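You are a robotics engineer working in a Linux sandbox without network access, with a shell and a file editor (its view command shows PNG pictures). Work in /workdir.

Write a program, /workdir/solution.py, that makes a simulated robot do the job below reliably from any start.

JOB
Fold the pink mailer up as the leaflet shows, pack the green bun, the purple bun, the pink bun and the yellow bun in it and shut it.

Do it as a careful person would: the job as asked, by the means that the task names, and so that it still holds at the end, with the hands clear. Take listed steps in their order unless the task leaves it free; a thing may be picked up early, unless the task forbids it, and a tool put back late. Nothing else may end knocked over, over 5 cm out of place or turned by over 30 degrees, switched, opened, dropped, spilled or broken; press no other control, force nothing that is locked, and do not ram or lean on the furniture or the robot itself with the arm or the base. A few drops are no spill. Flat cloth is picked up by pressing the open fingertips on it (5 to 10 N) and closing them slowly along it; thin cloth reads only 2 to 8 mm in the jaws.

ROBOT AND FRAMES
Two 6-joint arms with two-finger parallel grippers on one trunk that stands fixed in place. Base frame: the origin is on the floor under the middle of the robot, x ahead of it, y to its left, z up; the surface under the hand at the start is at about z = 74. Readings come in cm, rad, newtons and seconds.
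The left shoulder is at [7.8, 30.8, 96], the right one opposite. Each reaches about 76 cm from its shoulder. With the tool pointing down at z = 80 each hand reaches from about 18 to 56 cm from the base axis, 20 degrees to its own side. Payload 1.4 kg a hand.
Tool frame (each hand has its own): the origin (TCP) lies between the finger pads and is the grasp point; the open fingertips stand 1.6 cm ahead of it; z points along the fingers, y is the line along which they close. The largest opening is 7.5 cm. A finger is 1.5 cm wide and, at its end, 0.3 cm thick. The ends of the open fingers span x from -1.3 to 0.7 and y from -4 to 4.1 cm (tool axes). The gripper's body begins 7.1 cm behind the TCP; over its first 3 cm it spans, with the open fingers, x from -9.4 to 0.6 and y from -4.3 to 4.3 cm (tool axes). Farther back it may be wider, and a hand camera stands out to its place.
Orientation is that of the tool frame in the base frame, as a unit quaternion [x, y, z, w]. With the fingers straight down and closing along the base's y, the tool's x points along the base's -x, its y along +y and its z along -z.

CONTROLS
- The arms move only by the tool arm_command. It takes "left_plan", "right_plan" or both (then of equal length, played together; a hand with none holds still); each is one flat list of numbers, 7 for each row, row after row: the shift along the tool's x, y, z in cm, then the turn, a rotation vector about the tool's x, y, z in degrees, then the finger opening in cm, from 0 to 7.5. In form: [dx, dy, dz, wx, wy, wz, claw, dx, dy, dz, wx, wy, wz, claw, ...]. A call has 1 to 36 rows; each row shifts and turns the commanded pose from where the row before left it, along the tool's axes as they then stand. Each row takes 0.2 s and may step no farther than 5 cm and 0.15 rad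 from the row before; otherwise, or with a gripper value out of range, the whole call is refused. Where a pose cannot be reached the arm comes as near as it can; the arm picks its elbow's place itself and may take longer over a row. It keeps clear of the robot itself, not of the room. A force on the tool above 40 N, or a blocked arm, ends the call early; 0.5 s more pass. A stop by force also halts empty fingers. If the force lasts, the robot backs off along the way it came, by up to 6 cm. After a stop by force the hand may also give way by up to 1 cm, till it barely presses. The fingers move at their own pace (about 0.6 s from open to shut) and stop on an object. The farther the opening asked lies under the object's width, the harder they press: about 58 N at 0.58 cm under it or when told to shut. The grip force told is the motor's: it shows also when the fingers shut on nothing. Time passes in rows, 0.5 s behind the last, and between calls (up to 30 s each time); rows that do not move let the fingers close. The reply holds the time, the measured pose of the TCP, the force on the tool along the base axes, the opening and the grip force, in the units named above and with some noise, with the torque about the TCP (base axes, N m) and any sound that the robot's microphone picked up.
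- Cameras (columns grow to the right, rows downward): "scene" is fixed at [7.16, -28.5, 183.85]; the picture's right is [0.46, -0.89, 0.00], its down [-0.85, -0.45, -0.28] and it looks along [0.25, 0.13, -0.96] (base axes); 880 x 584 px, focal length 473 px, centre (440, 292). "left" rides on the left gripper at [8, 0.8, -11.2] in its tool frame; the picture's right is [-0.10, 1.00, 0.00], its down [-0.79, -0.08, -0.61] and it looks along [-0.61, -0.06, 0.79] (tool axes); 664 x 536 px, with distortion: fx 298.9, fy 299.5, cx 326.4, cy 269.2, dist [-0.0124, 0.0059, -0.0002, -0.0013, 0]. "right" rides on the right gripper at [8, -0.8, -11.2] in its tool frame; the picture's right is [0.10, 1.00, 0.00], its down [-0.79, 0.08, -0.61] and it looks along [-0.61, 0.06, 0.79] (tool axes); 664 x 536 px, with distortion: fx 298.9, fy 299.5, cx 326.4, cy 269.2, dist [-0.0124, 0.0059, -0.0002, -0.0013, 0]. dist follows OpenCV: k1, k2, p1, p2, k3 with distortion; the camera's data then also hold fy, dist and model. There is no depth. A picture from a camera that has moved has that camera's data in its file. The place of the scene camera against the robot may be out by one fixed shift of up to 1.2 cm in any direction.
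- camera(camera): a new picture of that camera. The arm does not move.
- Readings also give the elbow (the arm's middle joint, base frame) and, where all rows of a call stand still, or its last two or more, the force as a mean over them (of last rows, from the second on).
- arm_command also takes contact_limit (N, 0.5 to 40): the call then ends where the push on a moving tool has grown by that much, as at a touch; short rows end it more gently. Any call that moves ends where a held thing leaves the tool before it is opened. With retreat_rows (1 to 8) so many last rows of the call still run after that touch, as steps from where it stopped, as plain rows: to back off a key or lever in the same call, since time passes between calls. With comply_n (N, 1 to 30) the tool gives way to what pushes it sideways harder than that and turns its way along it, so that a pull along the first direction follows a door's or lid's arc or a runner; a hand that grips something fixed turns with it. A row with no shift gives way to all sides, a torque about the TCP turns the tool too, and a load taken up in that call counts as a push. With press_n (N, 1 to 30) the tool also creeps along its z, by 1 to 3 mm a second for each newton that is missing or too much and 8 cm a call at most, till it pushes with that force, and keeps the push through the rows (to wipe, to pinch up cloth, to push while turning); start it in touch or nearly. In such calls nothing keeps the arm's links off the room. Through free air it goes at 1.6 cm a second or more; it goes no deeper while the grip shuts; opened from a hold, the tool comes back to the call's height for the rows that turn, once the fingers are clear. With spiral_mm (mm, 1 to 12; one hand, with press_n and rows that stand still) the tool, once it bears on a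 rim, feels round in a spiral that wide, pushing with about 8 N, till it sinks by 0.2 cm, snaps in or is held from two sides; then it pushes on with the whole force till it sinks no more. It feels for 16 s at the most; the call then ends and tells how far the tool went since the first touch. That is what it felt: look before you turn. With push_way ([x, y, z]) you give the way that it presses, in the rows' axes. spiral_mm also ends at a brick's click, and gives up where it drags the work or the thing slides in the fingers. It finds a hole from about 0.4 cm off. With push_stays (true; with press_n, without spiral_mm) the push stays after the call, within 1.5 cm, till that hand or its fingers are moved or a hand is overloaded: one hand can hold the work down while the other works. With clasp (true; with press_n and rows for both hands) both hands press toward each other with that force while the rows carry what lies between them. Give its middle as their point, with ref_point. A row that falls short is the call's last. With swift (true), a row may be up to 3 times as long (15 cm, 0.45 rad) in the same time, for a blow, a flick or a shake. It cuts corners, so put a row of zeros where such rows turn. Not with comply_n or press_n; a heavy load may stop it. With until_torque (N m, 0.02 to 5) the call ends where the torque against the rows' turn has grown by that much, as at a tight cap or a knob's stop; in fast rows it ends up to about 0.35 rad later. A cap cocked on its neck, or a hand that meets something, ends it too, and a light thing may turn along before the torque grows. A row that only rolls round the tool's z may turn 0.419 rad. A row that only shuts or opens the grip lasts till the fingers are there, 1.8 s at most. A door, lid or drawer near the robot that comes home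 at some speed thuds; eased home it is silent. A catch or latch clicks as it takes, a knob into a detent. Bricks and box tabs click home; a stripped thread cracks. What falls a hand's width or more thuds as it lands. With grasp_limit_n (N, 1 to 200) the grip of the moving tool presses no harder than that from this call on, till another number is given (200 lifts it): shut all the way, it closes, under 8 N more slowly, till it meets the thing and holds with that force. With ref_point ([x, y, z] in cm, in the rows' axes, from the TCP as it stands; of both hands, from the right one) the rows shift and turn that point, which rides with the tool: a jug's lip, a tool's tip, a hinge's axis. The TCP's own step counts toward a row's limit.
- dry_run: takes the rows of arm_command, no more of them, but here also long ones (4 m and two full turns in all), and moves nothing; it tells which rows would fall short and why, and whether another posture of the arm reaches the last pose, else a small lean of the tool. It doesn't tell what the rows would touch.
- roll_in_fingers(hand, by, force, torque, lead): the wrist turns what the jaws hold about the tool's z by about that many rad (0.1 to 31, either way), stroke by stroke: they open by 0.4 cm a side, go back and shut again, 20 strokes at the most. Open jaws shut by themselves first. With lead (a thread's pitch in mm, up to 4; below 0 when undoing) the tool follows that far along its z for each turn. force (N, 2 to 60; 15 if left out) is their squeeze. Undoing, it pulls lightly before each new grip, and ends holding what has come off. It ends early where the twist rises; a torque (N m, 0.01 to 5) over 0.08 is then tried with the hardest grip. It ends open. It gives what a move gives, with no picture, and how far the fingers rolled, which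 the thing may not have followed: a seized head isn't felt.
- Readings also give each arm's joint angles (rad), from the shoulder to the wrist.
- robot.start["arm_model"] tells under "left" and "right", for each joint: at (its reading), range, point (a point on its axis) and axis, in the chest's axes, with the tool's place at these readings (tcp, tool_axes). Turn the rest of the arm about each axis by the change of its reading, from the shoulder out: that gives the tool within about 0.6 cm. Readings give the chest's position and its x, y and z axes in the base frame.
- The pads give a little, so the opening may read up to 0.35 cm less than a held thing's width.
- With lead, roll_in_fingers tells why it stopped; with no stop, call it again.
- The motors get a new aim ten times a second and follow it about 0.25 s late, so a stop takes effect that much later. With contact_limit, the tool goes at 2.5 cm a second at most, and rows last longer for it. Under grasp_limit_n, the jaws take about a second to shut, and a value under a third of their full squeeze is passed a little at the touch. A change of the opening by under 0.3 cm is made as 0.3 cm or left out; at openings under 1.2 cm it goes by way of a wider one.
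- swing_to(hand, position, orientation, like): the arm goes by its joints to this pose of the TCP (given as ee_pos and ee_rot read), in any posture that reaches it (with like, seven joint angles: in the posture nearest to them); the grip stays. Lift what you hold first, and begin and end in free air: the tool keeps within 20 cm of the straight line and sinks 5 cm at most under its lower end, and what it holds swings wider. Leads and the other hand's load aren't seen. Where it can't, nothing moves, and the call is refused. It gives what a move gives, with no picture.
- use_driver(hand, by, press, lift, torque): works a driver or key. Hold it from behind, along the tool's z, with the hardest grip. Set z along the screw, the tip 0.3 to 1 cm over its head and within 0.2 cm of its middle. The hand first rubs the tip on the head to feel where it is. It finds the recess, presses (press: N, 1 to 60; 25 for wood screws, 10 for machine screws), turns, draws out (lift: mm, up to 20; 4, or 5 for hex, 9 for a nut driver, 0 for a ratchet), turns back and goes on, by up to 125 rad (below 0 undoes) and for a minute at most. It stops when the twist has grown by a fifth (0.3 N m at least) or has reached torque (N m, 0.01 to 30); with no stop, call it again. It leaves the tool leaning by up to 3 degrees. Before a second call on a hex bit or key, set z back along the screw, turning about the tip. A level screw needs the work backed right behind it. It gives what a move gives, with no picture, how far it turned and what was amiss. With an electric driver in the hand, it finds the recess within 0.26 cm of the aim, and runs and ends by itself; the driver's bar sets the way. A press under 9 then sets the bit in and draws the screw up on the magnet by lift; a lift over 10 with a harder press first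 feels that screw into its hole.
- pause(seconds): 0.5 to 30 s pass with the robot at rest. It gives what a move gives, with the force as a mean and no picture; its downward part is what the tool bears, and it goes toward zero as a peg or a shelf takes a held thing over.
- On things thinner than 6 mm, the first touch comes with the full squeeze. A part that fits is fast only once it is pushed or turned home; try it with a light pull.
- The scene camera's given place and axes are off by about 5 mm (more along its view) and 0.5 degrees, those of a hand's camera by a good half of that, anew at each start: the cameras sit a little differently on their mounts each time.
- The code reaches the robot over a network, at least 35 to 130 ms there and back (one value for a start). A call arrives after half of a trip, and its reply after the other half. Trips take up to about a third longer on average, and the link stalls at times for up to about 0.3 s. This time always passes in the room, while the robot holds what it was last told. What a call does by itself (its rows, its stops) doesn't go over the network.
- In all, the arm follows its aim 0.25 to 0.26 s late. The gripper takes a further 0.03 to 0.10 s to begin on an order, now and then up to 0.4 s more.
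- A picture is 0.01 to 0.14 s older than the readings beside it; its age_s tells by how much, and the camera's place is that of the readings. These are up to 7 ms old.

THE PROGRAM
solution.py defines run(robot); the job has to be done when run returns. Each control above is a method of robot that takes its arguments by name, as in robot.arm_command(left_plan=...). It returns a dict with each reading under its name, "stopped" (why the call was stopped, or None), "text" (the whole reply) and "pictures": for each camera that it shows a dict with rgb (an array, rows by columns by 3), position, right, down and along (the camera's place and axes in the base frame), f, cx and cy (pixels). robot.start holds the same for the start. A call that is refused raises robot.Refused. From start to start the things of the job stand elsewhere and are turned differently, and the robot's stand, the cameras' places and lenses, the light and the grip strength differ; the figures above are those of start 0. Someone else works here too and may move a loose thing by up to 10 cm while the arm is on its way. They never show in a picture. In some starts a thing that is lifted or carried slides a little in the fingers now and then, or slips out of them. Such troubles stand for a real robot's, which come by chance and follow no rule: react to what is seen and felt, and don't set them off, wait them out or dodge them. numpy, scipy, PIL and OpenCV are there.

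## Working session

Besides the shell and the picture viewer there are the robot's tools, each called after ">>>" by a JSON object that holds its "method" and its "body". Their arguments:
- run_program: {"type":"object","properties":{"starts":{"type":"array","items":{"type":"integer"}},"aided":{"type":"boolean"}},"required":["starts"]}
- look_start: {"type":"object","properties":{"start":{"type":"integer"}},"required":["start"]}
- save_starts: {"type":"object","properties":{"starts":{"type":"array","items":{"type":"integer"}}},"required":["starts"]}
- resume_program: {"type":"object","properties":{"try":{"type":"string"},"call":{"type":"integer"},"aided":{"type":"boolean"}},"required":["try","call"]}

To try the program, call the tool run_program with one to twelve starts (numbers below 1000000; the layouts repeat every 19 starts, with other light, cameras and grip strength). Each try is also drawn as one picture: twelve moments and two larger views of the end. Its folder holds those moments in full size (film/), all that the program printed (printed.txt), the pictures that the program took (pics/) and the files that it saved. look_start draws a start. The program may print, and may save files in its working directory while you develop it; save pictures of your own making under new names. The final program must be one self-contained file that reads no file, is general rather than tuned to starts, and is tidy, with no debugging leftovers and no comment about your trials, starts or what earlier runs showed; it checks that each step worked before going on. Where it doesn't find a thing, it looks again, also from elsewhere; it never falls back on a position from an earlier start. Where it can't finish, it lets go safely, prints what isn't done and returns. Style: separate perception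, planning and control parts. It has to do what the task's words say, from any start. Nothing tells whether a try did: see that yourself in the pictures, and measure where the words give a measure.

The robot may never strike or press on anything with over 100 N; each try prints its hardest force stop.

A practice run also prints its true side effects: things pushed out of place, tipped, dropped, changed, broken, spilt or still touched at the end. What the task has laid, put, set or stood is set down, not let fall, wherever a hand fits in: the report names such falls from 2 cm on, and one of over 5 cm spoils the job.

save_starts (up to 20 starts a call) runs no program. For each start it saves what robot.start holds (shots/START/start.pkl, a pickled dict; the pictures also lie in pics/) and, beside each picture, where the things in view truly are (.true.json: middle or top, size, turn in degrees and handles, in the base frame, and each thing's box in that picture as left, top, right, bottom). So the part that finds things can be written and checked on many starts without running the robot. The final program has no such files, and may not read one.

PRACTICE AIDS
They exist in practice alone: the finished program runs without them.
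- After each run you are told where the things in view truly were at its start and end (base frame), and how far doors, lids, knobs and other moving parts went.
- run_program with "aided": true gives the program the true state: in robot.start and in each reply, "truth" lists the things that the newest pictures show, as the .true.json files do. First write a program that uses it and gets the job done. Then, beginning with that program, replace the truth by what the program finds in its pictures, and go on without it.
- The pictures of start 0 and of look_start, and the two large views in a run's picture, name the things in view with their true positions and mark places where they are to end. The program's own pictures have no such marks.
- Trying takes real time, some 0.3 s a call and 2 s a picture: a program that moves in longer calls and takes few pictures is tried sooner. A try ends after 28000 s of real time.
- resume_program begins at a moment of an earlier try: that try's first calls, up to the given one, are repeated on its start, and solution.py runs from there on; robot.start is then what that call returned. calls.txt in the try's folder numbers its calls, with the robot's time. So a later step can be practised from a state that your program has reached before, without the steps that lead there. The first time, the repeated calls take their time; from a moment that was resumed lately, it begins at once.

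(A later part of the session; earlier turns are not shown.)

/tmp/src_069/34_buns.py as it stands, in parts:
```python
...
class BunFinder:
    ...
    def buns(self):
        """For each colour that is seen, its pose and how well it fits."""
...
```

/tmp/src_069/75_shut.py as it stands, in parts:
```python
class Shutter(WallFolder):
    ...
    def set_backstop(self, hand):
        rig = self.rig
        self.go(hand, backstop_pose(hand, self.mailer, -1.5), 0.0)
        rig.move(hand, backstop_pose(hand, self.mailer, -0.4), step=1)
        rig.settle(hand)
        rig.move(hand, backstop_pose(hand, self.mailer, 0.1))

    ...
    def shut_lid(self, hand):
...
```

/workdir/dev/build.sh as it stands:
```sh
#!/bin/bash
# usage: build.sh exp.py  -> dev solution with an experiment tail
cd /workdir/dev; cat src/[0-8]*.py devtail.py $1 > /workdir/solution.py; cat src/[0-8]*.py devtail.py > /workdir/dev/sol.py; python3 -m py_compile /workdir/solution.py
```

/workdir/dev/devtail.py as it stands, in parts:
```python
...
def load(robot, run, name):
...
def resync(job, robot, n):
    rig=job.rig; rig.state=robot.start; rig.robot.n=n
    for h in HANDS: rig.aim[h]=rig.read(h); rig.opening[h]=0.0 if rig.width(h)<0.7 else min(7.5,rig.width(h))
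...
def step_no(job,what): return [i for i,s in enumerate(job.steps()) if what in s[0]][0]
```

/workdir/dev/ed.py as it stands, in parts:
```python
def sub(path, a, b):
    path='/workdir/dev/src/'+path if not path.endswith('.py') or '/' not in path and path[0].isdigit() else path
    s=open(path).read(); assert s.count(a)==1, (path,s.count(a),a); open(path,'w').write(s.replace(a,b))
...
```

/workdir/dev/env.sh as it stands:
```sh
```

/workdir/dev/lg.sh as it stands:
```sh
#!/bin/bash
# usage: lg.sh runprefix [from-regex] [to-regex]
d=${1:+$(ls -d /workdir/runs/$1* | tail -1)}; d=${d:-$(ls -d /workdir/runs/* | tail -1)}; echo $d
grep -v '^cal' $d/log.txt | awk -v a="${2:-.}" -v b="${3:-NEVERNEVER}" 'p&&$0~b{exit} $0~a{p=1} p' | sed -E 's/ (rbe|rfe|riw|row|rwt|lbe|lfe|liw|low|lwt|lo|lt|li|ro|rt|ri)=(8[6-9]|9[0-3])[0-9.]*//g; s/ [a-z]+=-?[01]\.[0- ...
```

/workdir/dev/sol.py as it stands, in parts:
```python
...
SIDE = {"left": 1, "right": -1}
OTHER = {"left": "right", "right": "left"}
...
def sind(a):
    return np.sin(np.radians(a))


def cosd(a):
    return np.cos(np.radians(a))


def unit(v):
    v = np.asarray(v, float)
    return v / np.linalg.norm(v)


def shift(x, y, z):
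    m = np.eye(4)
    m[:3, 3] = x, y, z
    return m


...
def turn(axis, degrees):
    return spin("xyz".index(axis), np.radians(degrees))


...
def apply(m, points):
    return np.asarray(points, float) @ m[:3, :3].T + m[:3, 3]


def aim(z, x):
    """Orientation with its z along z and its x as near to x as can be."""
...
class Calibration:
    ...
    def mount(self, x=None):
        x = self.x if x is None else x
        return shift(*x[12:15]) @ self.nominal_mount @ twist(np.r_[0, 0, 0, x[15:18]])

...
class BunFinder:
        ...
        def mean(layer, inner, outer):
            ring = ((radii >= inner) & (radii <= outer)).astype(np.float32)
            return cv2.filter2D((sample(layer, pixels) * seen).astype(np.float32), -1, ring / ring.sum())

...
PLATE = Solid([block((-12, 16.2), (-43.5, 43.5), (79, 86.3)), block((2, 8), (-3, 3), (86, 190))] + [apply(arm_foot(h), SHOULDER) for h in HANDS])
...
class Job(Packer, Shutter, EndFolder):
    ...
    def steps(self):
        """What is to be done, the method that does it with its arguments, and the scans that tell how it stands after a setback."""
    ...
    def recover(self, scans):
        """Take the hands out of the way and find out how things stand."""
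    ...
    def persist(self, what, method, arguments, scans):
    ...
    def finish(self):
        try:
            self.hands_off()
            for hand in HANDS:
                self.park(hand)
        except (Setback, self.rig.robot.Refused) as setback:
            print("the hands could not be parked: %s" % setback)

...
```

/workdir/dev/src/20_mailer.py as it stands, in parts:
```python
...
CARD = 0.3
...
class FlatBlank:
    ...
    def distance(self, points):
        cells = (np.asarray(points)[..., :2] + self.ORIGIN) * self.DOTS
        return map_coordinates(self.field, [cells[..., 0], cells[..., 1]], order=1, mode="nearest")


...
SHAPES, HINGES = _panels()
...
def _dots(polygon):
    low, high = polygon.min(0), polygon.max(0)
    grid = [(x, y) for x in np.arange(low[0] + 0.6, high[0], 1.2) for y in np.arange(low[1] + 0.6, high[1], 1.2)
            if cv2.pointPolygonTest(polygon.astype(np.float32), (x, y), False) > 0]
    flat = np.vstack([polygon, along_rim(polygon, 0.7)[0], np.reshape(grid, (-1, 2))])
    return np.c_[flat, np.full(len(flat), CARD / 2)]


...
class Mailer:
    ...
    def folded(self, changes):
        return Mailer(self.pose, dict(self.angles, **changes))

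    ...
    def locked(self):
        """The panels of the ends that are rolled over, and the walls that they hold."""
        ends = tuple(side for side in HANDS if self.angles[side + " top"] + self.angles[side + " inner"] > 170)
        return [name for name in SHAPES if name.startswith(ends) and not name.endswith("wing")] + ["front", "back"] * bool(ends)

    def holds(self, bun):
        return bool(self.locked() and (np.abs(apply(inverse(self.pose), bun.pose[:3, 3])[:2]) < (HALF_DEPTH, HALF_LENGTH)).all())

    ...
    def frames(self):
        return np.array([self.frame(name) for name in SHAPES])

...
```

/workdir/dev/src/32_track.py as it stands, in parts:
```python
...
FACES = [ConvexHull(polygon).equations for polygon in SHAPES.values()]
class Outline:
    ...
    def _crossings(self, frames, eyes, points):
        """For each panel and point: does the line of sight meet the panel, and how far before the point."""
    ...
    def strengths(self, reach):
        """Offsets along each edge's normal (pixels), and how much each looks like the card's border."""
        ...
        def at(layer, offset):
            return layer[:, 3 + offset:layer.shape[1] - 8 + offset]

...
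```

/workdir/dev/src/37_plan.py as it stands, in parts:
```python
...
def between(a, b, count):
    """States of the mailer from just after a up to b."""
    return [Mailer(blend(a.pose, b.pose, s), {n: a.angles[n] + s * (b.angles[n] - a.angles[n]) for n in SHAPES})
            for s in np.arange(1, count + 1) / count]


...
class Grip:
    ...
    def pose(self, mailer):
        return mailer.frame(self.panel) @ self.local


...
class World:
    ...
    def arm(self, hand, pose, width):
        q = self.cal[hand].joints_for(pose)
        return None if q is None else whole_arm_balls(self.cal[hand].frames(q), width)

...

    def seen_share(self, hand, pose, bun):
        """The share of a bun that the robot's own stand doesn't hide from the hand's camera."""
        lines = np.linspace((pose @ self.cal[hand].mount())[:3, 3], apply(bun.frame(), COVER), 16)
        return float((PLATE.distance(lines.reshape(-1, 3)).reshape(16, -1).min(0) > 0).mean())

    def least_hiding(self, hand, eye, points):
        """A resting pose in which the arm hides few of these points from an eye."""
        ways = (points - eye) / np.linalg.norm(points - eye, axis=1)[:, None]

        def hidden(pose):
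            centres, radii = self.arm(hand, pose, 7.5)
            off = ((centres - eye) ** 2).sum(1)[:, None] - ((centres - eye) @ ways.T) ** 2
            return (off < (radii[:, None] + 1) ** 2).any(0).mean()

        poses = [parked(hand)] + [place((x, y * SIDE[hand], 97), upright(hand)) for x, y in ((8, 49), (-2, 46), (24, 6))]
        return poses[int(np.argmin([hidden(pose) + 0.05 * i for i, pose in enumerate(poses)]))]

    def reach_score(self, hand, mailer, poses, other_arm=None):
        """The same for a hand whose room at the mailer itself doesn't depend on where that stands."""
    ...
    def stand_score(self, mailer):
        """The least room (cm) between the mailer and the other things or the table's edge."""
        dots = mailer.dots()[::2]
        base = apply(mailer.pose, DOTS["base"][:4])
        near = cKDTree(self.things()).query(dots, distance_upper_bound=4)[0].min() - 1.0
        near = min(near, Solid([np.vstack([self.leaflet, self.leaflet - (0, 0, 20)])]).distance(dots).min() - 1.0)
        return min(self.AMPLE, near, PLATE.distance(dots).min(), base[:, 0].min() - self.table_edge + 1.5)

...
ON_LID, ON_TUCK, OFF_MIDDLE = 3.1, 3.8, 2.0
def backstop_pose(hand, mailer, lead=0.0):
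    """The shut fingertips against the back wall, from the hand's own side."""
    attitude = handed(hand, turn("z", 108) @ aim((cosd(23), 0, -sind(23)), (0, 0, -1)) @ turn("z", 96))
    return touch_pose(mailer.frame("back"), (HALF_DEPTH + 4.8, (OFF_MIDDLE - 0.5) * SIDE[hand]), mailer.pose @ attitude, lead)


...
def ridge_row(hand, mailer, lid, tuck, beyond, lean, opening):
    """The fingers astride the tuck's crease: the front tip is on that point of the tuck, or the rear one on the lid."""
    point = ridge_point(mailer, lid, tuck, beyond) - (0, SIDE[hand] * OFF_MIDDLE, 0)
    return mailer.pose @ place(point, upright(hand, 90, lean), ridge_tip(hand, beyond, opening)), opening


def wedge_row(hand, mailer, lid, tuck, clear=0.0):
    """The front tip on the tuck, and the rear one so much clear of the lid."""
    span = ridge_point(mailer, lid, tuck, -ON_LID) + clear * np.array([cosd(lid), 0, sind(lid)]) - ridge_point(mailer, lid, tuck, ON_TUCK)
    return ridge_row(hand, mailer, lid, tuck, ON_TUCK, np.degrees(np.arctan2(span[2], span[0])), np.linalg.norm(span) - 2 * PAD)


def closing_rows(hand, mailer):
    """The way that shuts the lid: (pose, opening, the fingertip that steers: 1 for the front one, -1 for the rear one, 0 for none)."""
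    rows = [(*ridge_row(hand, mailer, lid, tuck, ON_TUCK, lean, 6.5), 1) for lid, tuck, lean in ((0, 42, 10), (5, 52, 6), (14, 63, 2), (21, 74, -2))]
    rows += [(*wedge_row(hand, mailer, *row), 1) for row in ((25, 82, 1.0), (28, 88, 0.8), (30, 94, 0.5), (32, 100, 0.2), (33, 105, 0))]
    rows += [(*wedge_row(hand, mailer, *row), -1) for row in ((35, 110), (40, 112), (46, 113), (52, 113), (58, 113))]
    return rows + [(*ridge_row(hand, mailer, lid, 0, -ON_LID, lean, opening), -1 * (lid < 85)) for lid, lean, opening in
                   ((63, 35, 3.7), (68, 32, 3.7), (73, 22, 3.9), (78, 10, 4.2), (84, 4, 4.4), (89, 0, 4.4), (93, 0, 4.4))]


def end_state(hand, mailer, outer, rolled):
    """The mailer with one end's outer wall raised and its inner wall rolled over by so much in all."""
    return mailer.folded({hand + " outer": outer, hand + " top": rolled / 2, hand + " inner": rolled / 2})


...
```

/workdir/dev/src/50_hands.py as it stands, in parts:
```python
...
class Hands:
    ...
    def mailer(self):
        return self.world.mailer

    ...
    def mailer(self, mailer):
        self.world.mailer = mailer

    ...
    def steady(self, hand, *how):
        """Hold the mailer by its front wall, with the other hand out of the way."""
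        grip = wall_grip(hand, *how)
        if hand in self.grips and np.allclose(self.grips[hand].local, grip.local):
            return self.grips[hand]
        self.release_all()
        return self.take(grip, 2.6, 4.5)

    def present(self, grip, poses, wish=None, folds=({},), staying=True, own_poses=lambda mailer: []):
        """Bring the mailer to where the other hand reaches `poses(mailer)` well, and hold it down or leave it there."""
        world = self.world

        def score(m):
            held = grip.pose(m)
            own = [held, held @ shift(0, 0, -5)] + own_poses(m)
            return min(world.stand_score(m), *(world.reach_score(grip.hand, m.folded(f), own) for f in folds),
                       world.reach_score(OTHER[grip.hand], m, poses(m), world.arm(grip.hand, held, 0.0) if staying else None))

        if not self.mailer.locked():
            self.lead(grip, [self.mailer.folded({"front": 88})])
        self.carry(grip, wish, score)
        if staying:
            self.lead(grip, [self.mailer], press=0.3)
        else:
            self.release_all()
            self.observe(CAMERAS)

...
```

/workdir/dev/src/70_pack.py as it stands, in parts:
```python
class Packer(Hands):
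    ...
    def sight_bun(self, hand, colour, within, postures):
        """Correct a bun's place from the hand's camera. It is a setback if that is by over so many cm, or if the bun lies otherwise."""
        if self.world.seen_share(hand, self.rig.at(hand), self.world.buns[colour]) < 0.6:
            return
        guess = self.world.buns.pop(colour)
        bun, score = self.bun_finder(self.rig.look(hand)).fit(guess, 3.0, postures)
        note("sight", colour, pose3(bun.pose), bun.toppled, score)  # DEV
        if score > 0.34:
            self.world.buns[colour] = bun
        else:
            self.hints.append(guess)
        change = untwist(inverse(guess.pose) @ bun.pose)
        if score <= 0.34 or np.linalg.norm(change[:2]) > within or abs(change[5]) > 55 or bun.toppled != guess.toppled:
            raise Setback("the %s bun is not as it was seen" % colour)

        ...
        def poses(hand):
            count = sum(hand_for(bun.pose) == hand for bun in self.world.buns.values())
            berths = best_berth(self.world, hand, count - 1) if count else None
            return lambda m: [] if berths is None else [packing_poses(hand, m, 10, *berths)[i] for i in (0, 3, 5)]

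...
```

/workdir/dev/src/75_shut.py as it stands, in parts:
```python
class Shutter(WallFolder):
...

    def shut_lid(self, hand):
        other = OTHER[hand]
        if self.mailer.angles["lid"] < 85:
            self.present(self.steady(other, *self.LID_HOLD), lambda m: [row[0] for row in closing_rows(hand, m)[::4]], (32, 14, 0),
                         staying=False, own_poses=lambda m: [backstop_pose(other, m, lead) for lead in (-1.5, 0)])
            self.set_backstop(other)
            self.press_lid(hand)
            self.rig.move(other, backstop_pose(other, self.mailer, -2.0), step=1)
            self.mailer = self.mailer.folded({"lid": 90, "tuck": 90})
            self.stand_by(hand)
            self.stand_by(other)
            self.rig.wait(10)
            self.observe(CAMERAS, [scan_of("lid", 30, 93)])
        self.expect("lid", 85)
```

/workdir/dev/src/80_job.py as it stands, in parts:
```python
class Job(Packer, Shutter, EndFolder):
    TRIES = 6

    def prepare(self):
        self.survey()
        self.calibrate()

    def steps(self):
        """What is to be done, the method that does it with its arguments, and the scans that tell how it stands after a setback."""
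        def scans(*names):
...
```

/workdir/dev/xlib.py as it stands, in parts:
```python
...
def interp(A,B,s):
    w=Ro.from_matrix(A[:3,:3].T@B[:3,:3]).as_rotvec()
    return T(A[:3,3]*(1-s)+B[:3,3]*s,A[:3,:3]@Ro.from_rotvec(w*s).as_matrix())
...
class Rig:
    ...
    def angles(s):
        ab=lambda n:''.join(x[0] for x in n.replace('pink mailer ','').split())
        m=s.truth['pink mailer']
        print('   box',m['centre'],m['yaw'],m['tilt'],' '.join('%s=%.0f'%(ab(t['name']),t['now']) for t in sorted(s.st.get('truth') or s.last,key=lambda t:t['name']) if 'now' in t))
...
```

View /workdir/pics/m.png

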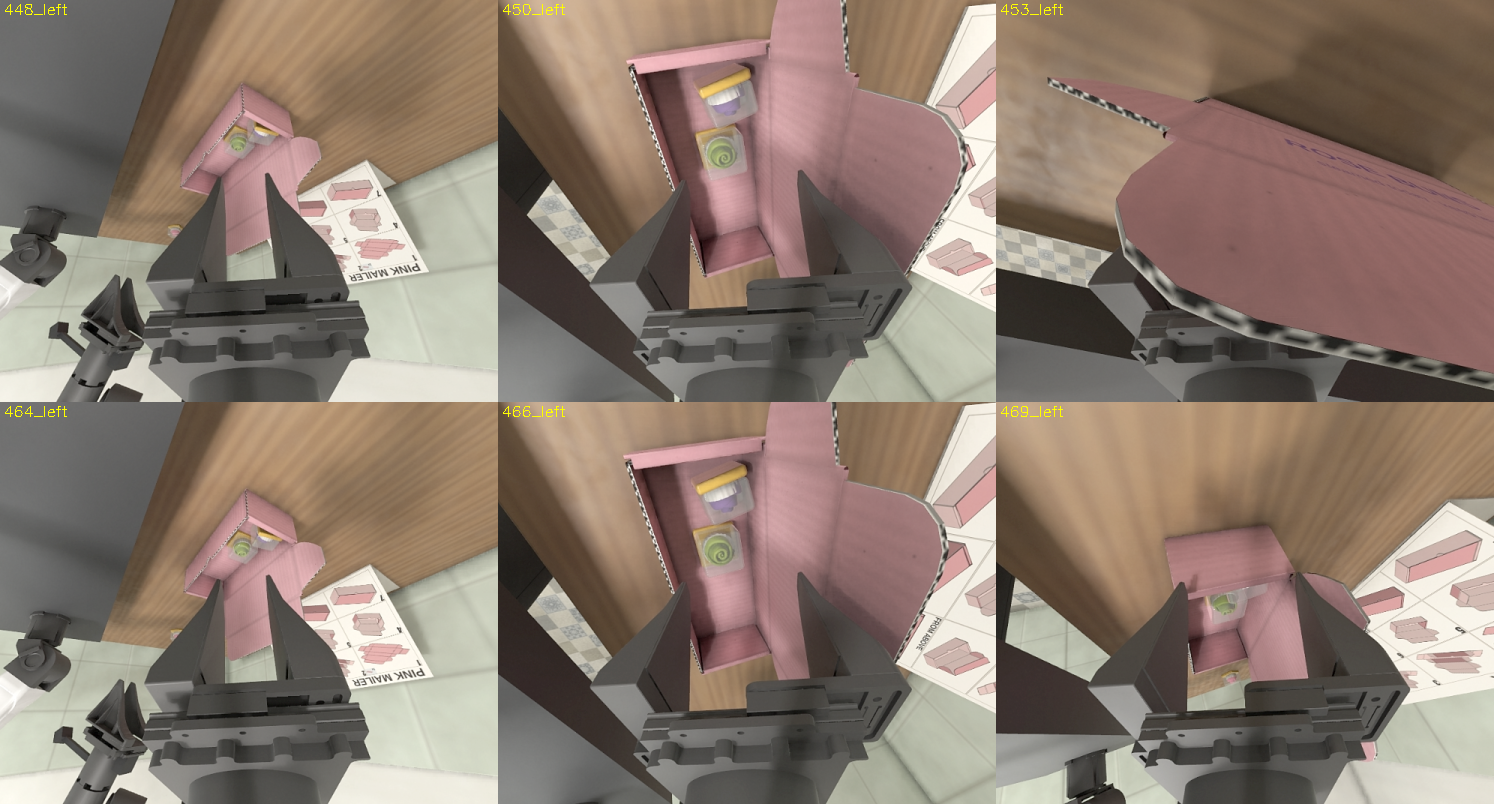

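```bash
cd /workdir/dev; cat src/20_mailer.py; sed -n 1,110p src/32_track.py
```

```text
# ======================================================================== model of the mailer
# The mailer's frame: origin on the table under the base's middle, x toward the lid, y to the left.

CARD = 0.3
HALF_DEPTH = 5.15
HALF_LENGTH = 12.84
WALL = 6.28
HALF_OUTLINE = np.array([
    (27.05, 0), (27.05, 9.23), (26.86, 10.0), (26.42, 10.63), (25.76, 11.06), (25.01, 11.25), (21.41, 11.25),
    (21.41, 11.75), (20.74, 11.76), (18.85, 17.1), (15.9, 17.1), (14.19, 15.87), (12.77, 14.44), (11.97, 13.07),
    (11.69, 11.8), (11.44, 11.8), (11.44, 12.55), (11.23, 12.55), (11.08, 14.77), (9.64, 17.25), (5.88, 17.25),
    (5.48, 16.87), (5.47, 12.55), (5.28, 12.55), (5.3, 19.19), (4.88, 19.19), (4.88, 19.82), (4.58, 25.94),
    (1.06, 25.94), (0.85, 26.2), (-0.85, 26.2), (-1.06, 25.94), (-4.58, 25.94), (-4.88, 19.82), (-4.88, 19.19),
    (-5.3, 19.19), (-5.28, 12.55), (-5.47, 12.55), (-5.48, 16.87), (-5.88, 17.25), (-9.64, 17.25),
    (-11.08, 14.77), (-11.23, 12.55), (-11.42, 12.55), (-11.42, 1.09), (-10.95, 0.99), (-10.65, 0.76),
    (-10.43, 0.45), (-10.33, 0)])
OUTLINE = np.vstack([HALF_OUTLINE, HALF_OUTLINE[-2:0:-1] * (1, -1)])
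SLOTS = [np.array([(-1.08, 11.98), (1.08, 11.98), (1.08, 12.42), (-1.08, 12.42)]) * (1, s) for s in (1, -1)]


class FlatBlank:
    """Signed distance (below 0 inside) to the outline of the flat blank."""
    DOTS, ORIGIN = 20, np.array([30.0, 40.0])

    def __init__(self):
        solid = np.zeros((80 * self.DOTS, 80 * self.DOTS), np.uint8)
        for polygon, value in [(OUTLINE, 1)] + [(slot, 0) for slot in SLOTS]:
            corners = np.round((polygon + self.ORIGIN)[:, ::-1] * self.DOTS * 16).astype(np.int32)
            cv2.fillPoly(solid, [corners], value, shift=4)
        inside, outside = (cv2.distanceTransform(m, cv2.DIST_L2, cv2.DIST_MASK_PRECISE) for m in (solid, 1 - solid))
        self.field = np.where(solid, 1 - inside, outside) / self.DOTS

    def distance(self, points):
        cells = (np.asarray(points)[..., :2] + self.ORIGIN) * self.DOTS
        return map_coordinates(self.field, [cells[..., 0], cells[..., 1]], order=1, mode="nearest")


BLANK = FlatBlank()


def _panels():
    """Each panel's outline, and its hinge: parent, the way it lies out when flat, how far out its crease is."""
    def whole(half):
        return np.vstack([half, np.array(half)[::-1] * (1, -1)])

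    rim = HALF_OUTLINE
    shapes = {"base": whole([(5.15, HALF_LENGTH), (-5.15, HALF_LENGTH)]),
              "front": whole([(-5.15, 12.5), (-11.42, 12.5), *rim[-5:-1]]),
              "back": whole([(11.43, 12.5), (5.15, 12.5)]),
              "lid": whole([(21.41, 11.7), (11.43, 11.7)]),
              "tuck": whole(rim[1:7])}
    hinges = {"front": ("base", (-1, 0), HALF_DEPTH), "back": ("base", (1, 0), HALF_DEPTH),
              "lid": ("back", (1, 0), 11.43), "tuck": ("lid", (1, 0), 21.41)}
    for side, s in SIDE.items():
        for name, parent, far, shape in (
                ("front ear", "front", 12.5, rim[17:23] * (-1, 1)), ("back ear", "back", 12.5, rim[17:23]),
                ("wing", "lid", 11.7, rim[8:15]),
                ("outer", "base", HALF_LENGTH, [(5.3, HALF_LENGTH), (5.3, 19.14), (-5.3, 19.14), (-5.3, HALF_LENGTH)]),
                ("top", side + " outer", 19.14, [(4.88, 19.14), (4.88, 19.8), (-4.88, 19.8), (-4.88, 19.14)]),
                ("inner", side + " top", 19.8, rim[26:34])):
            shapes[side + " " + name] = np.array(shape) * (1, s)
            hinges[side + " " + name] = (parent, (0, s), far)
    return shapes, hinges


SHAPES, HINGES = _panels()


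def along_rim(polygon, spacing):
    """Evenly spread points on a polygon's sides, with the direction of the side at each."""
    points, ways = [], []
    for a, b in zip(polygon, np.roll(polygon, -1, axis=0)):
        count = max(1, int(round(np.linalg.norm(b - a) / spacing)))
        points += [a + (b - a) * (i + 0.5) / count for i in range(count)]
        ways += [unit(b - a)] * count
    return np.array(points), np.array(ways)


def _dots(polygon):
    low, high = polygon.min(0), polygon.max(0)
    grid = [(x, y) for x in np.arange(low[0] + 0.6, high[0], 1.2) for y in np.arange(low[1] + 0.6, high[1], 1.2)
            if cv2.pointPolygonTest(polygon.astype(np.float32), (x, y), False) > 0]
    flat = np.vstack([polygon, along_rim(polygon, 0.7)[0], np.reshape(grid, (-1, 2))])
    return np.c_[flat, np.full(len(flat), CARD / 2)]


DOTS = {name: _dots(polygon) for name, polygon in SHAPES.items()}


def crease(name, angle):
    """How a panel is moved against its parent when it is folded by this angle."""
    _, (x, y), far = HINGES[name]
    centre = np.array([x * far, y * far, CARD / 2])
    m = spin(0, np.radians(y * angle)) if y else spin(1, np.radians(-x * angle))
    m[:3, 3] = centre - m[:3, :3] @ centre
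    return m


def lineage(name):
    """A panel and all those by which it hangs on the base."""
    return [name] + (lineage(HINGES[name][0]) if name in HINGES else [])


class Mailer:
    """Where the mailer stands and how far each crease is folded. The base's angle is its tilt about the back crease."""

    def __init__(self, pose, angles=None):
        self.pose = pose
        self.angles = dict(dict.fromkeys(SHAPES, 0.0), **(angles or {}))
        self._frames = {"base": pose @ shift(HALF_DEPTH, 0, 0) @ turn("y", self.angles["base"]) @ shift(-HALF_DEPTH, 0, 0)}

    def folded(self, changes):
        return Mailer(self.pose, dict(self.angles, **changes))

    def moved(self, pose):
        return Mailer(pose, self.angles)

    def locked(self):
        """The panels of the ends that are rolled over, and the walls that they hold."""
        ends = tuple(side for side in HANDS if self.angles[side + " top"] + self.angles[side + " inner"] > 170)
        return [name for name in SHAPES if name.startswith(ends) and not name.endswith("wing")] + ["front", "back"] * bool(ends)

    def holds(self, bun):
        return bool(self.locked() and (np.abs(apply(inverse(self.pose), bun.pose[:3, 3])[:2]) < (HALF_DEPTH, HALF_LENGTH)).all())

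    def frame(self, name):
        """Takes a panel's points from the flat blank to the base frame."""
        if name not in self._frames:
            self._frames[name] = self.frame(HINGES[name][0]) @ crease(name, self.angles[name])
        return self._frames[name]

    def frames(self):
        return np.array([self.frame(name) for name in SHAPES])

    def dots(self, without=()):
        """Points all over the card."""
        return np.vstack([apply(self.frame(name), DOTS[name]) for name in SHAPES if name not in without])


BUN, BUN_HEIGHT = 4.8, 4.0
BUN_ORDER = ("green", "purple", "pink", "yellow")


class Bun:
    """A bun in its pack: the level frame under its middle, and how far it has toppled about that frame's y."""
    DOTS = block(np.linspace(-BUN / 2, BUN / 2, 5), np.linspace(-BUN / 2, BUN / 2, 5), np.linspace(0, BUN_HEIGHT, 4))

    def __init__(self, pose, toppled=0):
        self.pose, self.toppled = pose, toppled
        self.length, self.height = (BUN_HEIGHT, BUN) if toppled == 90 else (BUN, BUN_HEIGHT)

    def moved(self, change):
        return Bun(change @ self.pose, self.toppled)

    def frame(self, tilt=0):
        """The pack's own frame, in the middle of its foot. With a tilt, the pack stands on an edge."""
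        edge = np.sign(tilt) * self.length / 2
        middle = self.pose @ place((edge, 0, 0), turn("y", tilt), (edge, 0, -self.height / 2))
        return middle @ turn("y", self.toppled) @ shift(0, 0, -BUN_HEIGHT / 2)

    def dots(self):
        return apply(self.frame(), self.DOTS)

    def apart_from(self, others):
        return all(np.linalg.norm((self.pose - other.pose)[:2, 3]) > 3.5 for other in others)


def _rims():
    """Points on the rims of all panels: panel, point, outward way, the panel beyond it or -1 at a cut edge."""
    names, rows = list(SHAPES), []
    for index, polygon in enumerate(SHAPES.values()):
        turning = np.sign(cv2.contourArea(polygon.astype(np.float32), oriented=True))
        for point, way in zip(*along_rim(polygon, 0.6)):
            out = turning * np.array([way[1], -way[0]])
            beyond = [i for i, name in enumerate(names) if i != index and
                      cv2.pointPolygonTest(SHAPES[name].astype(np.float32), tuple(point + 0.14 * out), False) > 0]
            rows.append((index, *point, *out, beyond[0] if beyond else -1))
    rows = np.array(rows)
    return rows[:, 0].astype(int), rows[:, 1:3], rows[:, 3:5], rows[:, 5].astype(int)


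RIM_PANEL, RIM_POINT, RIM_OUT, RIM_BEYOND = _rims()
FACES = [ConvexHull(polygon).equations for polygon in SHAPES.values()]


class Outline:
    """The edges of the modelled mailer that a camera should see, and how they look in its picture."""

    def __init__(self, view, mailer, only=SHAPES):
        self.view = view
        frames, eye = mailer.frames(), view.pose[:3, 3]
        eyes = np.einsum("kji,kj->ki", frames[:, :3, :3], eye - frames[:, :3, 3])
        above = eyes[:, 2] > CARD / 2
        cut = RIM_BEYOND < 0
        toward = eyes[RIM_PANEL] - np.c_[RIM_POINT, np.full(len(cut), CARD / 2)]
        side_shows = cut & (np.einsum("ij,ij->i", toward[:, :2], RIM_OUT) > 0.3 * np.linalg.norm(toward, axis=1))
        tucked = [name for name in mailer.locked() if name.endswith("ear")]
        wanted = np.isin(RIM_PANEL, [list(SHAPES).index(name) for name in only if name not in tucked])
        near = np.flatnonzero(wanted & (cut | (above[RIM_PANEL] != above[RIM_BEYOND])))
        far = np.flatnonzero(wanted & side_shows)
        rim, is_far = np.r_[near, far], np.r_[np.zeros(len(near), bool), np.ones(len(far), bool)]
        self.panel = RIM_PANEL[rim]
        up = np.where(above[self.panel] != is_far, 1.0, -1.0)
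        self.flat = np.c_[RIM_POINT[rim], CARD / 2 * (1 + up)]
        out = np.c_[RIM_OUT[rim], np.zeros(len(rim))]
        points = self.points(frames)
        self.pixels, depth = view.project(points)
        way = view.project(self.points(frames, np.cross(out, (0, 0, 0.05))))[0] - self.pixels
        self.length = np.minimum(np.linalg.norm(way, axis=1) / 0.05 * depth / view.f, 1.0)
        self.normal = way[:, ::-1] * (1, -1) / (np.linalg.norm(way, axis=1)[:, None] + 1e-9)
        darker = np.where(side_shows[rim, None], np.outer(-up, (0, 0, 1)), out)
        darker = view.project(self.points(frames, 0.05 * darker))[0] - self.pixels
        self.normal *= np.sign(np.einsum("ij,ij->i", darker, self.normal))[:, None]
        self.scale = view.f / np.maximum(depth, 1)
        keep = view.holds(self.pixels, 6) & (depth > 4) & (self.length > 0.25) & ~self._hidden(frames, eyes, points)
        on_card = self._crossings(frames, eyes, points + 0.15 * up[:, None] * frames[self.panel, :3, 2])[0]
        keep &= ~is_far | on_card.any(0)
        for name in ("panel", "flat", "pixels", "normal", "length", "scale"):
            setattr(self, name, getattr(self, name)[keep])

    def points(self, frames, offset=0.0):
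        return np.einsum("nij,nj->ni", frames[self.panel, :3, :3], self.flat + offset) + frames[self.panel, :3, 3]

    def _crossings(self, frames, eyes, points):
        """For each panel and point: does the line of sight meet the panel, and how far before the point."""
        meets, before = [], []
        for frame, eye, face in zip(frames, eyes, FACES):
            way = apply(inverse(frame), points) - eye
            share = (CARD / 2 - eye[2]) / np.where(np.abs(way[:, 2]) < 1e-6, 1e-6, way[:, 2])
            hit = eye[:2] + way[:, :2] * share[:, None]
            meets.append(((hit @ face[:, :2].T + face[:, 2]).max(1) < 0) & (share > 0))
            before.append((1 - share) * np.linalg.norm(way, axis=1))
        return np.array(meets) & (np.arange(len(frames))[:, None] != self.panel), np.array(before)

    def _hidden(self, frames, eyes, points):
        meets, before = self._crossings(frames, eyes, points)
        return (meets & (before > 0.35)).any(0)

    def strengths(self, reach):
        """Offsets along each edge's normal (pixels), and how much each looks like the card's border."""
        steps = np.arange(-reach - 3, reach + 8.1, 1.0)
        pixels = self.pixels[:, None] + steps[:, None] * self.normal[:, None]
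        light, pink, dull = (sample(layer, pixels) for layer in (self.view.light, self.view.pink, self.view.dull))

        def at(layer, offset):
            return layer[:, 3 + offset:layer.shape[1] - 8 + offset]

        fall = at(light, -1) - at(light, 1)
        change = np.maximum(fall, -0.5 * fall) + 0.12 * (at(pink, -1) - at(pink, 1))
        change = np.where(self.view.holds(at(pixels, 0), 2), change, 0)
        padded = np.pad(change, ((0, 0), (1, 1)), mode="edge")
        peak = (change >= padded[:, :-2]) & (change >= padded[:, 2:])
        bend = np.minimum(padded[:, :-2] - 2 * change + padded[:, 2:], -1e-6)
        offsets = at(steps[None], 0) + np.clip(0.5 * (padded[:, :-2] - padded[:, 2:]) / bend, -0.5, 0.5)
        robot = np.minimum(at(dull, 4), at(dull, 8))
        return offsets, peak * np.clip((change - 0.04) / 0.16, 0, 1) * at(pink, -3) * (1 - robot)

    def covered(self):
        """Edge points before which there is neither card nor table."""
        inside = self.pixels - 3 * self.normal
        return sample(self.view.pink, inside) + sample(self.view.wood, inside) < 0.3

    def faint(self):
        """How far each edge point has card on both of its sides, where it shows only by shade."""
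        return sample(self.view.pink, self.pixels - 4 * self.normal) * sample(self.view.pink, self.pixels + 5 * self.normal)

    def support(self, slack=0.12):
        """How well the picture bears out each edge point, from 0 to 1."""
        spread = np.hypot(0.9, slack * self.scale)[:, None]
        offsets, strength = self.strengths(int(2.5 * spread.max(initial=1)) + 1)
        return (strength * np.exp(-0.5 * (offsets / spread) ** 2)).max(1, initial=0)


def silhouette_score(views, mailer, centre):
    """Card less table inside the mailer's silhouette, in square cm at this centre."""
    score = 0.0
    corners = [apply(mailer.frame(name), np.c_[polygon, np.full(len(polygon), CARD / 2)]) for name, polygon in SHAPES.items()]
```

```bash
cd /workdir/dev; . ./env.sh; cat > e1.py <<'E'
from ed import *
sub('32_track.py','FACES = [ConvexHull(polygon).equations for polygon in SHAPES.values()]\n','')
sub('20_mailer.py','DOTS = {name: _dots(polygon) for name, polygon in SHAPES.items()}\n','DOTS = {name: _dots(polygon) for name, polygon in SHAPES.items()}\nFACES = [ConvexHull(polygon).equations for polygon in SHAPES.values()]\n')
sub('20_mailer.py','''for name in SHAPES if name not in without])
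''','''for name in SHAPES if name not in without])

    def crossings(self, eye, points):
        """For each panel and point: how far before the point the line of sight meets the panel; minus infinity if it doesn't."""
        found = []
        for frame, face in zip(map(inverse, self.frames()), FACES):
            start = apply(frame, eye)
            way = apply(frame, points) - start
            share = (CARD / 2 - start[2]) / np.where(np.abs(way[:, 2]) < 1e-6, 1e-6, way[:, 2])
            hit = start[:2] + way[:, :2] * share[:, None]
            meets = ((hit @ face[:, :2].T + face[:, 2]).max(1) < 0) & (share > 0)
            found.append(np.where(meets, (1 - share) * np.linalg.norm(way, axis=1), -np.inf))
        return np.array(found)
''')
between('32_track.py','        keep = view.holds(self.pixels, 6)','        for name in ("panel"','''        others = np.arange(len(frames))[:, None] != self.panel
        hidden = others & (mailer.crossings(eye, points) > 0.35)
        on_card = others & (mailer.crossings(eye, points + 0.15 * up[:, None] * frames[self.panel, :3, 2]) > -np.inf)
        keep = view.holds(self.pixels, 6) & (depth > 4) & (self.length > 0.25) & ~hidden.any(0) & (~is_far | on_card.any(0))
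''')
between('32_track.py','    def _crossings(','    def strengths(','')
between('37_plan.py','    def seen_share(','    def least_hiding(','''    def seen_share(self, hand, pose, bun):
        """The share of a bun that neither the robot's own stand nor the mailer hides from the hand's camera."""
        eye, dots = (pose @ self.cal[hand].mount())[:3, 3], bun.dots()[::3]
        clear = PLATE.distance(np.linspace(eye, dots, 16).reshape(-1, 3)).reshape(16, -1).min(0) > 0
        return float((clear & (self.mailer.crossings(eye, dots).max(0) < 0.5)).mean())

    def sees(self, hand, pose, bun):
        """Is a bun in the camera's view, and steeply enough to tell how far it is?"""
        way = unit((pose @ self.cal[hand].mount())[:3, 3] - apply(bun.pose, (0, 0, 2)))
        return way[2] > sind(20) and self.seen_share(hand, pose, bun) > 0.7

''')
sub('70_pack.py','if self.world.seen_share(hand, self.rig.at(hand), self.world.buns[colour]) < 0.6:','if not self.world.sees(hand, self.rig.at(hand), self.world.buns[colour]):')
sub('80_job.py','TRIES = 6','TRIES = 10')
# lid
sub('37_plan.py','aim((cosd(23), 0, -sind(23)), (0, 0, -1)) @ turn("z", 96)','aim((cosd(21), 0, -sind(21)), (0, 0, -1)) @ turn("z", 96)')
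sub('37_plan.py','(OFF_MIDDLE - 0.5) * SIDE[hand]','OFF_MIDDLE * SIDE[hand]')
between('37_plan.py','def closing_rows(','def end_state(','''def closing_rows(hand, mailer):
    """The way that shuts the lid: (pose, opening, the fingertip that steers: 1 for the front one, -1 for the rear one, 0 for none)."""
    first = mailer.angles["lid"], mailer.angles["tuck"] - 3
    astride = [first] + [row for row in ((5, 52), (14, 63), (21, 74)) if sum(row) > sum(first) + 7]
    wedged = [row for row in ((25, 82, 1.0), (28, 88, 0.8), (30, 94, 0.5), (32, 100, 0.2), (33, 105, 0)) if sum(row) > sum(first) + 7]
    rows = [(*ridge_row(hand, mailer, *row, ON_TUCK, np.interp(sum(row), (42, 95), (10, -2)), 6.5), 1) for row in astride]
    rows += [(*wedge_row(hand, mailer, *row), 1) for row in wedged]
    rows += [(*wedge_row(hand, mailer, *row), -1) for row in ((35, 110), (40, 112), (46, 113), (52, 113), (58, 113))]
    return rows + [(*ridge_row(hand, mailer, lid, 0, -ON_LID, lean, opening), -1 * (lid < 85)) for lid, lean, opening in
                   ((63, 35, 3.7), (68, 32, 3.7), (73, 22, 3.9), (78, 10, 4.2), (84, 4, 4.4), (89, 0, 4.4), (93, 0, 4.4))]


''')
between('50_hands.py','    def present(','        if not self.mailer.locked():','''    def present(self, grip, poses, wish=None, folds=({},), staying=True, own_poses=lambda mailer: [], meanwhile=None):
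        """Bring the mailer to where the other hand reaches `poses(mailer)` well, and hold it down or leave it there.

        The hand that carries it is also to reach `own_poses(mailer)`, and is at `meanwhile(mailer)` while the other works.
        """
        world, meanwhile = self.world, grip.pose if staying else meanwhile

        def score(m):
            held = grip.pose(m)
            own = [held, held @ shift(0, 0, -5)] + own_poses(m)
            return min(world.stand_score(m), *(world.reach_score(grip.hand, m.folded(f), own) for f in folds),
                       world.reach_score(OTHER[grip.hand], m, poses(m), meanwhile and world.arm(grip.hand, meanwhile(m), 0.0)))

''')
between('75_shut.py','    def shut_lid(','            self.set_backstop(other)','''    def shut_lid(self, hand):
        """A lid that has been bent forward before is in the way of carrying the mailer, which then stays where it is."""
        other = OTHER[hand]
        if self.mailer.angles["lid"] < 8:
            self.present(self.steady(other, *self.LID_HOLD), lambda m: [row[0] for row in closing_rows(hand, m)[::2]], (32, 14, 0),
                         staying=False, own_poses=lambda m: [backstop_pose(other, m, lead) for lead in (-1.5, 0)],
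                         meanwhile=lambda m: backstop_pose(other, m))
        if self.mailer.angles["lid"] < 85:
''')
E
python3 e1.py; cat > x_a.py <<'E'
@guarded
def run(robot):
    t=robot.start['t']
    for run,ckn,step,n in RUNS:
        pass
E
grep -n "heard\|checkpoint pack_green\|checkpoint fold_tuck" ../runs/077_start27/log.txt ../runs/077_start24/log.txt | cut -c1-150; sed -n 392,398p ../runs/077_start27/calls.txt;  sed -n 527,531p ../runs/077_start24/calls.txt; cat x_full.py
```

```text
../runs/077_start27/log.txt:192:  !! call 319 ['heard: click']
../runs/077_start27/log.txt:210:  !! call 349 ['heard: click']
../runs/077_start27/log.txt:233:== checkpoint pack_green_bun call 384 t 618.50 (34.7 -1.3 0) lfe=89.4 llw=1.2 low=89.6 lwt=86.5 rfe=89.4 riw=93.3 row=
../runs/077_start24/log.txt:174:  !! call 278 ['heard: click']
../runs/077_start24/log.txt:205:  !! call 320 ['heard: click']
../runs/077_start24/log.txt:228:== checkpoint pack_green_bun call 352 t 570.70 (32.3 -0.4 0) lfe=89.4 liw=90.4 llw=1.3 low=89.6 lwt=89.0 rfe=89.4 riw=
../runs/077_start24/log.txt:316:== checkpoint fold_tuck call 489 t 814.10 (34.2 -10.8 -20) bw=89.7 fw=89.3 lfe=89.4 l=1.6 rfe=89.4 riw=86.4 rlw=90.5 r
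392 629.0 s arm_command
393 630.5 s arm_command
394 638.2 s arm_command
395 642.8 s arm_command
396 644.6 s arm_command
397 644.6 s camera
398 644.8 s camera
527 857.7 s camera
528 858.5 s arm_command
529 859.9 s arm_command
530 861.5 s arm_command
531 861.5 s camera
@guarded
def run(robot):
    Job(Spy(robot)).run()
```

```bash
cd /workdir/dev; . ./env.sh; cat >> devtail.py <<'E'
def again(job,what,stop=None):
    i=step_no(job,what); steps=list(job.steps())
    job.recover(steps[i][3])
    for s in steps[i:None if stop is None else step_no(job,stop)]: job.persist(*s)
    job.finish()
E
cat > x_a.py <<'E'
@guarded
def run(robot):
    job=load(robot,'077_start27','pack_green_bun'); resync(job,robot,396); del job.world.buns['purple']; job.idle=set(); job.grips={}
    again(job,'purple')
E
./build.sh x_a.py; W=250 ./lg.sh 077_start24 '## shut the lid 1' | head -12;  W=250 ./lg.sh 077_start23 '## shut the lid 1' | head -12
```

```text
/workdir/runs/077_start24
## shut the lid 1
  !! call 529 ['left hand out of reach, approached as far as the arm can: row 3 (row 3: the arm would meet the other arm; short by 1.3 cm and 0.0 rad)']
t861 #531 see s 30.99 9.42 5.0 moved [ 0.63 -0.57  0.02] share 0.64/99 f=89 b=89 l=41 t=105 lw=92 rw=90 | (30.7 9.7 5) bw=91.2 fw=89.5 llw=89.4 l=37.0 rlw=90.5 tf=106.2
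  !! call 532 ['stopped in row 4 (left hand): the held thing left the tool; the commanded pose is now the measured one']
t868 #537 see lrs 30.76 12.02 4.9 moved [ 0.    2.62 -0.09] share 0.62/655 f=89 b=89 l=22 t=69 lw=91 rw=90 | (30.4 11.9 5) fw=89.5 llw=89.4 l=19.1 rlw=90.4 tf=66.2
t875 #540 see rs 32.92 11.50 12.1 moved [ 2.11 -0.71  7.2 ] share 0.62/228 f=89 b=89 l=24 t=67 lw=91 rw=90 | (32.5 11.3 12) bw=91.2 fw=89.5 llw=89.3 l=21.0 rlw=90.4 tf=71.3
t880 #542 pinch 0.00 r p -5.3 -5.6 5.0 e -0.05 -0.09 -0.09 F -1 -1 0 | (35.0 11.6 19) bw=90.2 fw=89.5 l=20.8 rlw=90.4 tf=66.2
XX Setback('the right hand missed a flap') shut_lid:2610 steady:2023 take:1979 pinch:1966
## shut the lid 2
t881 #545 see sl 35.43 11.89 19.7 moved [ 2.54 -0.14  7.55] share 0.62/369 f=89 b=89 l=23 t=69 lw=90 rw=91 | (35.0 11.6 19) bw=90.2 fw=89.5 llw=89.3 l=20.8 rlw=90.4 tf=66.2
t886 #550 see lrs 35.42 11.80 19.2 moved [-0.04 -0.09 -0.45] share 0.59/670 f=89 b=89 l=23 t=69 lw=89 rw=90 | (35.0 11.6 19) llw=89.3 l=20.8 rlw=90.4 tf=66.2
/workdir/runs/077_start23
## shut the lid 1
t833 #515 see s 29.82 4.17 -1.2 moved [0.52 0.29 0.01] share 0.44/331 f=89 b=89 l=8 t=60 lw=91 rw=87 | (31.3 4.7 -1) bw=91.2 fw=89.4 llw=91.3 riw=96.4 rlw=88.6 rwt=82.9 tf=46.2
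t841 #520 see lrs 29.24 3.91 -1.2 moved [-0.57 -0.27  0.  ] share 0.54/771 f=89 b=89 l=7 t=43 lw=93 rw=88 | (31.3 4.7 -1) llw=91.3 riw=96.4 rlw=88.6 rwt=82.9 tf=46.2
t849 #522 see r 29.05 3.98 -0.9 moved [-0.19  0.07  0.26] share 0.55/100 f=89 b=89 l=6 t=43 lw=93 rw=87 | (31.3 4.7 -1) bw=91.2 fw=89.4 llw=91.3 riw=96.4 rlw=88.6 rwt=82.9 tf=46.2
t853 #524 pinch 0.23 r p -5.2 -5.6 5.1 e -0.01 -0.05 0.07 F -0 -1 -0 | (31.1 4.7 -1) bw=91.0 fw=89.2 riw=96.4 rlw=88.6 rwt=82.9 tf=46.2
stand [32 14  0] [29.  6.  0.] 0.79
t855 #525 led w 0.23 r p -5.3 -5.6 5.1 e -0.08 -0.08 -0.05 F -1 -3 -0 | (31.2 6.6 -1) bw=90.9 fw=89.3 riw=96.4 rlw=88.6 rwt=82.9 tf=46.2
t856 #526 led w 0.23 r p -5.2 -5.6 5.1 e -0.01 -0.06 0.05 F 0 -0 3 | (31.2 6.6 -1) bw=90.9 fw=89.3 riw=96.4 rlw=88.6 rwt=82.9 tf=46.2
t861 #531 see lrs 29.10 5.87 -0.6 moved [ 0.15 -0.07 -0.2 ] share 0.47/870 f=89 b=89 l=7 t=51 lw=93 rw=87 | (31.1 6.6 -1) llw=91.3 riw=96.4 rlw=88.6 rwt=82.9 tf=46.1
t874 #540 lid w 6.5 yield [0. 0. 0.] extra [ 0.1  -0.1   0.15] l p 6.2 -1.6 21.3 e -0.05 0.14 -0.21 F 1 -2 1 | (31.1 6.6 -1) bw=90.9 fw=89.3 llw=91.3 riw=96.4 rlw=88.6 rwt=82.9 tf=46.1
t875 #542 lid w 6.5 yield [0. 0. 0.] extra [-0.3  -0.1  -0.11] l p 5.2 -1.7 20.9 e 0.32 0.11 0.11 F 2 -0 2 | (31.1 6.6 -1) bw=90.9 fw=89.4 llw=91.3 l=2.4 riw=96.4 rlw=88.6 rwt=82.9 tf=46.4
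```

>>> {"method": "resume_program", "body": {"try": "077_start27", "call": 396, "aided": true}}

```text
start 27: the program ran to its end; ended at 764 s after 88 calls; force stops 0; side effects: none; picture: runs/078_start27/film.png
truly, at the start (base frame, cm): pink mailer middle [36.2, -21.6, 74.1], turned -92.0 degrees; green bun middle [54.6, 14.8, 76.0], turned -12.0 degrees; pink mailer inside top [36.6, -21.6, 74.3], turned -92.0 degrees; purple bun middle [33.5, 20.3, 76.0], turned -31.0 degrees; pink bun middle [41.9, -54.0, 76.0], turned -140.0 degrees; yellow bun middle [65.5, -38.8, 76.0], turned 55.0 degrees; pink mailer right outer wall middle [35.5, -37.5, 74.1], turned to -0.0 degrees (shut 90.0, open 0.0); pink mailer left front ear middle [28.7, -6.5, 74.1], turned to -0.0 degrees (shut 90.0, open 0.0); pink mailer right back ear middle [43.7, -36.6, 74.1], turned to 0.0 degrees (shut 90.0, open 0.0); pink mailer right wall top middle [35.3, -41.0, 74.1], turned to -0.0 degrees (shut 90.0, open 0.0); pink mailer left inner wall middle [37.2, 1.3, 74.1], turned to -0.0 degrees (shut 90.0, open 0.0); pink mailer left wall top middle [37.0, -2.1, 74.1], turned to -0.0 degrees (shut 90.0, open 0.0); pink mailer right front ear middle [27.4, -35.9, 74.1], turned to -0.0 degrees (shut 90.0, open 0.0); pink mailer left outer wall middle [36.9, -5.6, 74.1], turned to -0.0 degrees (shut 90.0, open 0.0); pink mailer right inner wall middle [35.2, -44.4, 74.1], turned to -0.0 degrees (shut 90.0, open 0.0); pink mailer back wall middle [44.5, -21.9, 74.1], turned to -0.0 degrees (shut 90.0, open 0.0)
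truly, at the end (base frame, cm): pink mailer middle [22.9, -10.8, 74.1], turned -85.0 degrees; green bun middle [20.0, -8.0, 76.3], turned -175.0 degrees; purple bun middle [19.5, -2.1, 76.7], turned -17.0 degrees; pink bun middle [41.9, -54.0, 76.0], turned -140.0 degrees; yellow bun middle [65.5, -38.8, 76.0], turned 55.0 degrees; pink mailer left lid wing middle [26.3, 3.6, 85.4], turned to 3.4 degrees (shut 90.0, open 0.0); pink mailer tuck flap middle [27.5, -10.4, 93.2], turned to -1.2 degrees (shut 90.0, open 0.0); pink mailer right lid wing middle [28.9, -24.3, 85.4], turned to -0.7 degrees (shut 90.0, open 0.0); pink mailer right wall top middle [24.0, -23.3, 80.5], turned to 85.8 degrees (shut 90.0, open 0.0); pink mailer left wall top middle [21.8, 1.7, 80.5], turned to 85.4 degrees (shut 90.0, open 0.0); pink mailer lid middle [27.7, -10.4, 85.4], turned to 1.0 degrees (shut 90.0, open 0.0); pink mailer right inner wall middle [23.9, -22.9, 77.4], turned to 93.5 degrees (shut 90.0, open 0.0); pink mailer front wall middle [17.8, -11.2, 77.3], turned to 90.3 degrees (shut 90.0, open 0.0); pink mailer left outer wall middle [21.7, 2.0, 77.3], turned to 89.6 degrees (shut 90.0, open 0.0); pink mailer left inner wall middle [21.8, 1.3, 77.4], turned to 93.9 degrees (shut 90.0, open 0.0); pink mailer back wall middle [27.9, -10.3, 77.3], turned to 91.1 degrees (shut 90.0, open 0.0)
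truly, parts that move: pink mailer right outer wall turns from 90 (shut) to 0 (open) degrees: -0 at the start, -0 to 90.4 on the way, 89.6 at the end; pink mailer left front ear turns from 90 (shut) to 0 (open) degrees: -0 at the start, -10.8 to 154.2 on the way, 89.4 at the end; pink mailer right back ear turns from 90 (shut) to 0 (open) degrees: 0 at the start, -11.1 to 156.7 on the way, 89.5 at the end; pink mailer right wall top turns from 90 (shut) to 0 (open) degrees: -0 at the start, -0 to 98.9 on the way, 85.8 at the end; pink mailer left inner wall turns from 90 (shut) to 0 (open) degrees: -0 at the start, -0 to 111.9 on the way, 93.9 at the end; pink mailer left wall top turns from 90 (shut) to 0 (open) degrees: -0 at the start, -0 to 86.6 on the way, 85.4 at the end; pink mailer right front ear turns from 90 (shut) to 0 (open) degrees: -0 at the start, -5.7 to 153.5 on the way, 89.4 at the end; pink mailer left outer wall turns from 90 (shut) to 0 (open) degrees: -0 at the start, -0 to 90.4 on the way, 89.6 at the end
could not pack the purple bun: the purple bun is not as it was seen
could not pack the purple bun: the purple bun is not as it was seen
could not pack the purple bun: the purple bun is not as it was seen
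could not pack the purple bun: the purple bun is not as it was seen
could not pack the purple bun: the mailer was not made out
could not pack the purple bun: the mailer was not made out
could not pack the purple bun: no free way for the right hand
could not pack the purple bun: no free way for the right hand
could not pack the purple bun: no free way for the right hand
could not pack the purple bun: no free way for the right hand
```

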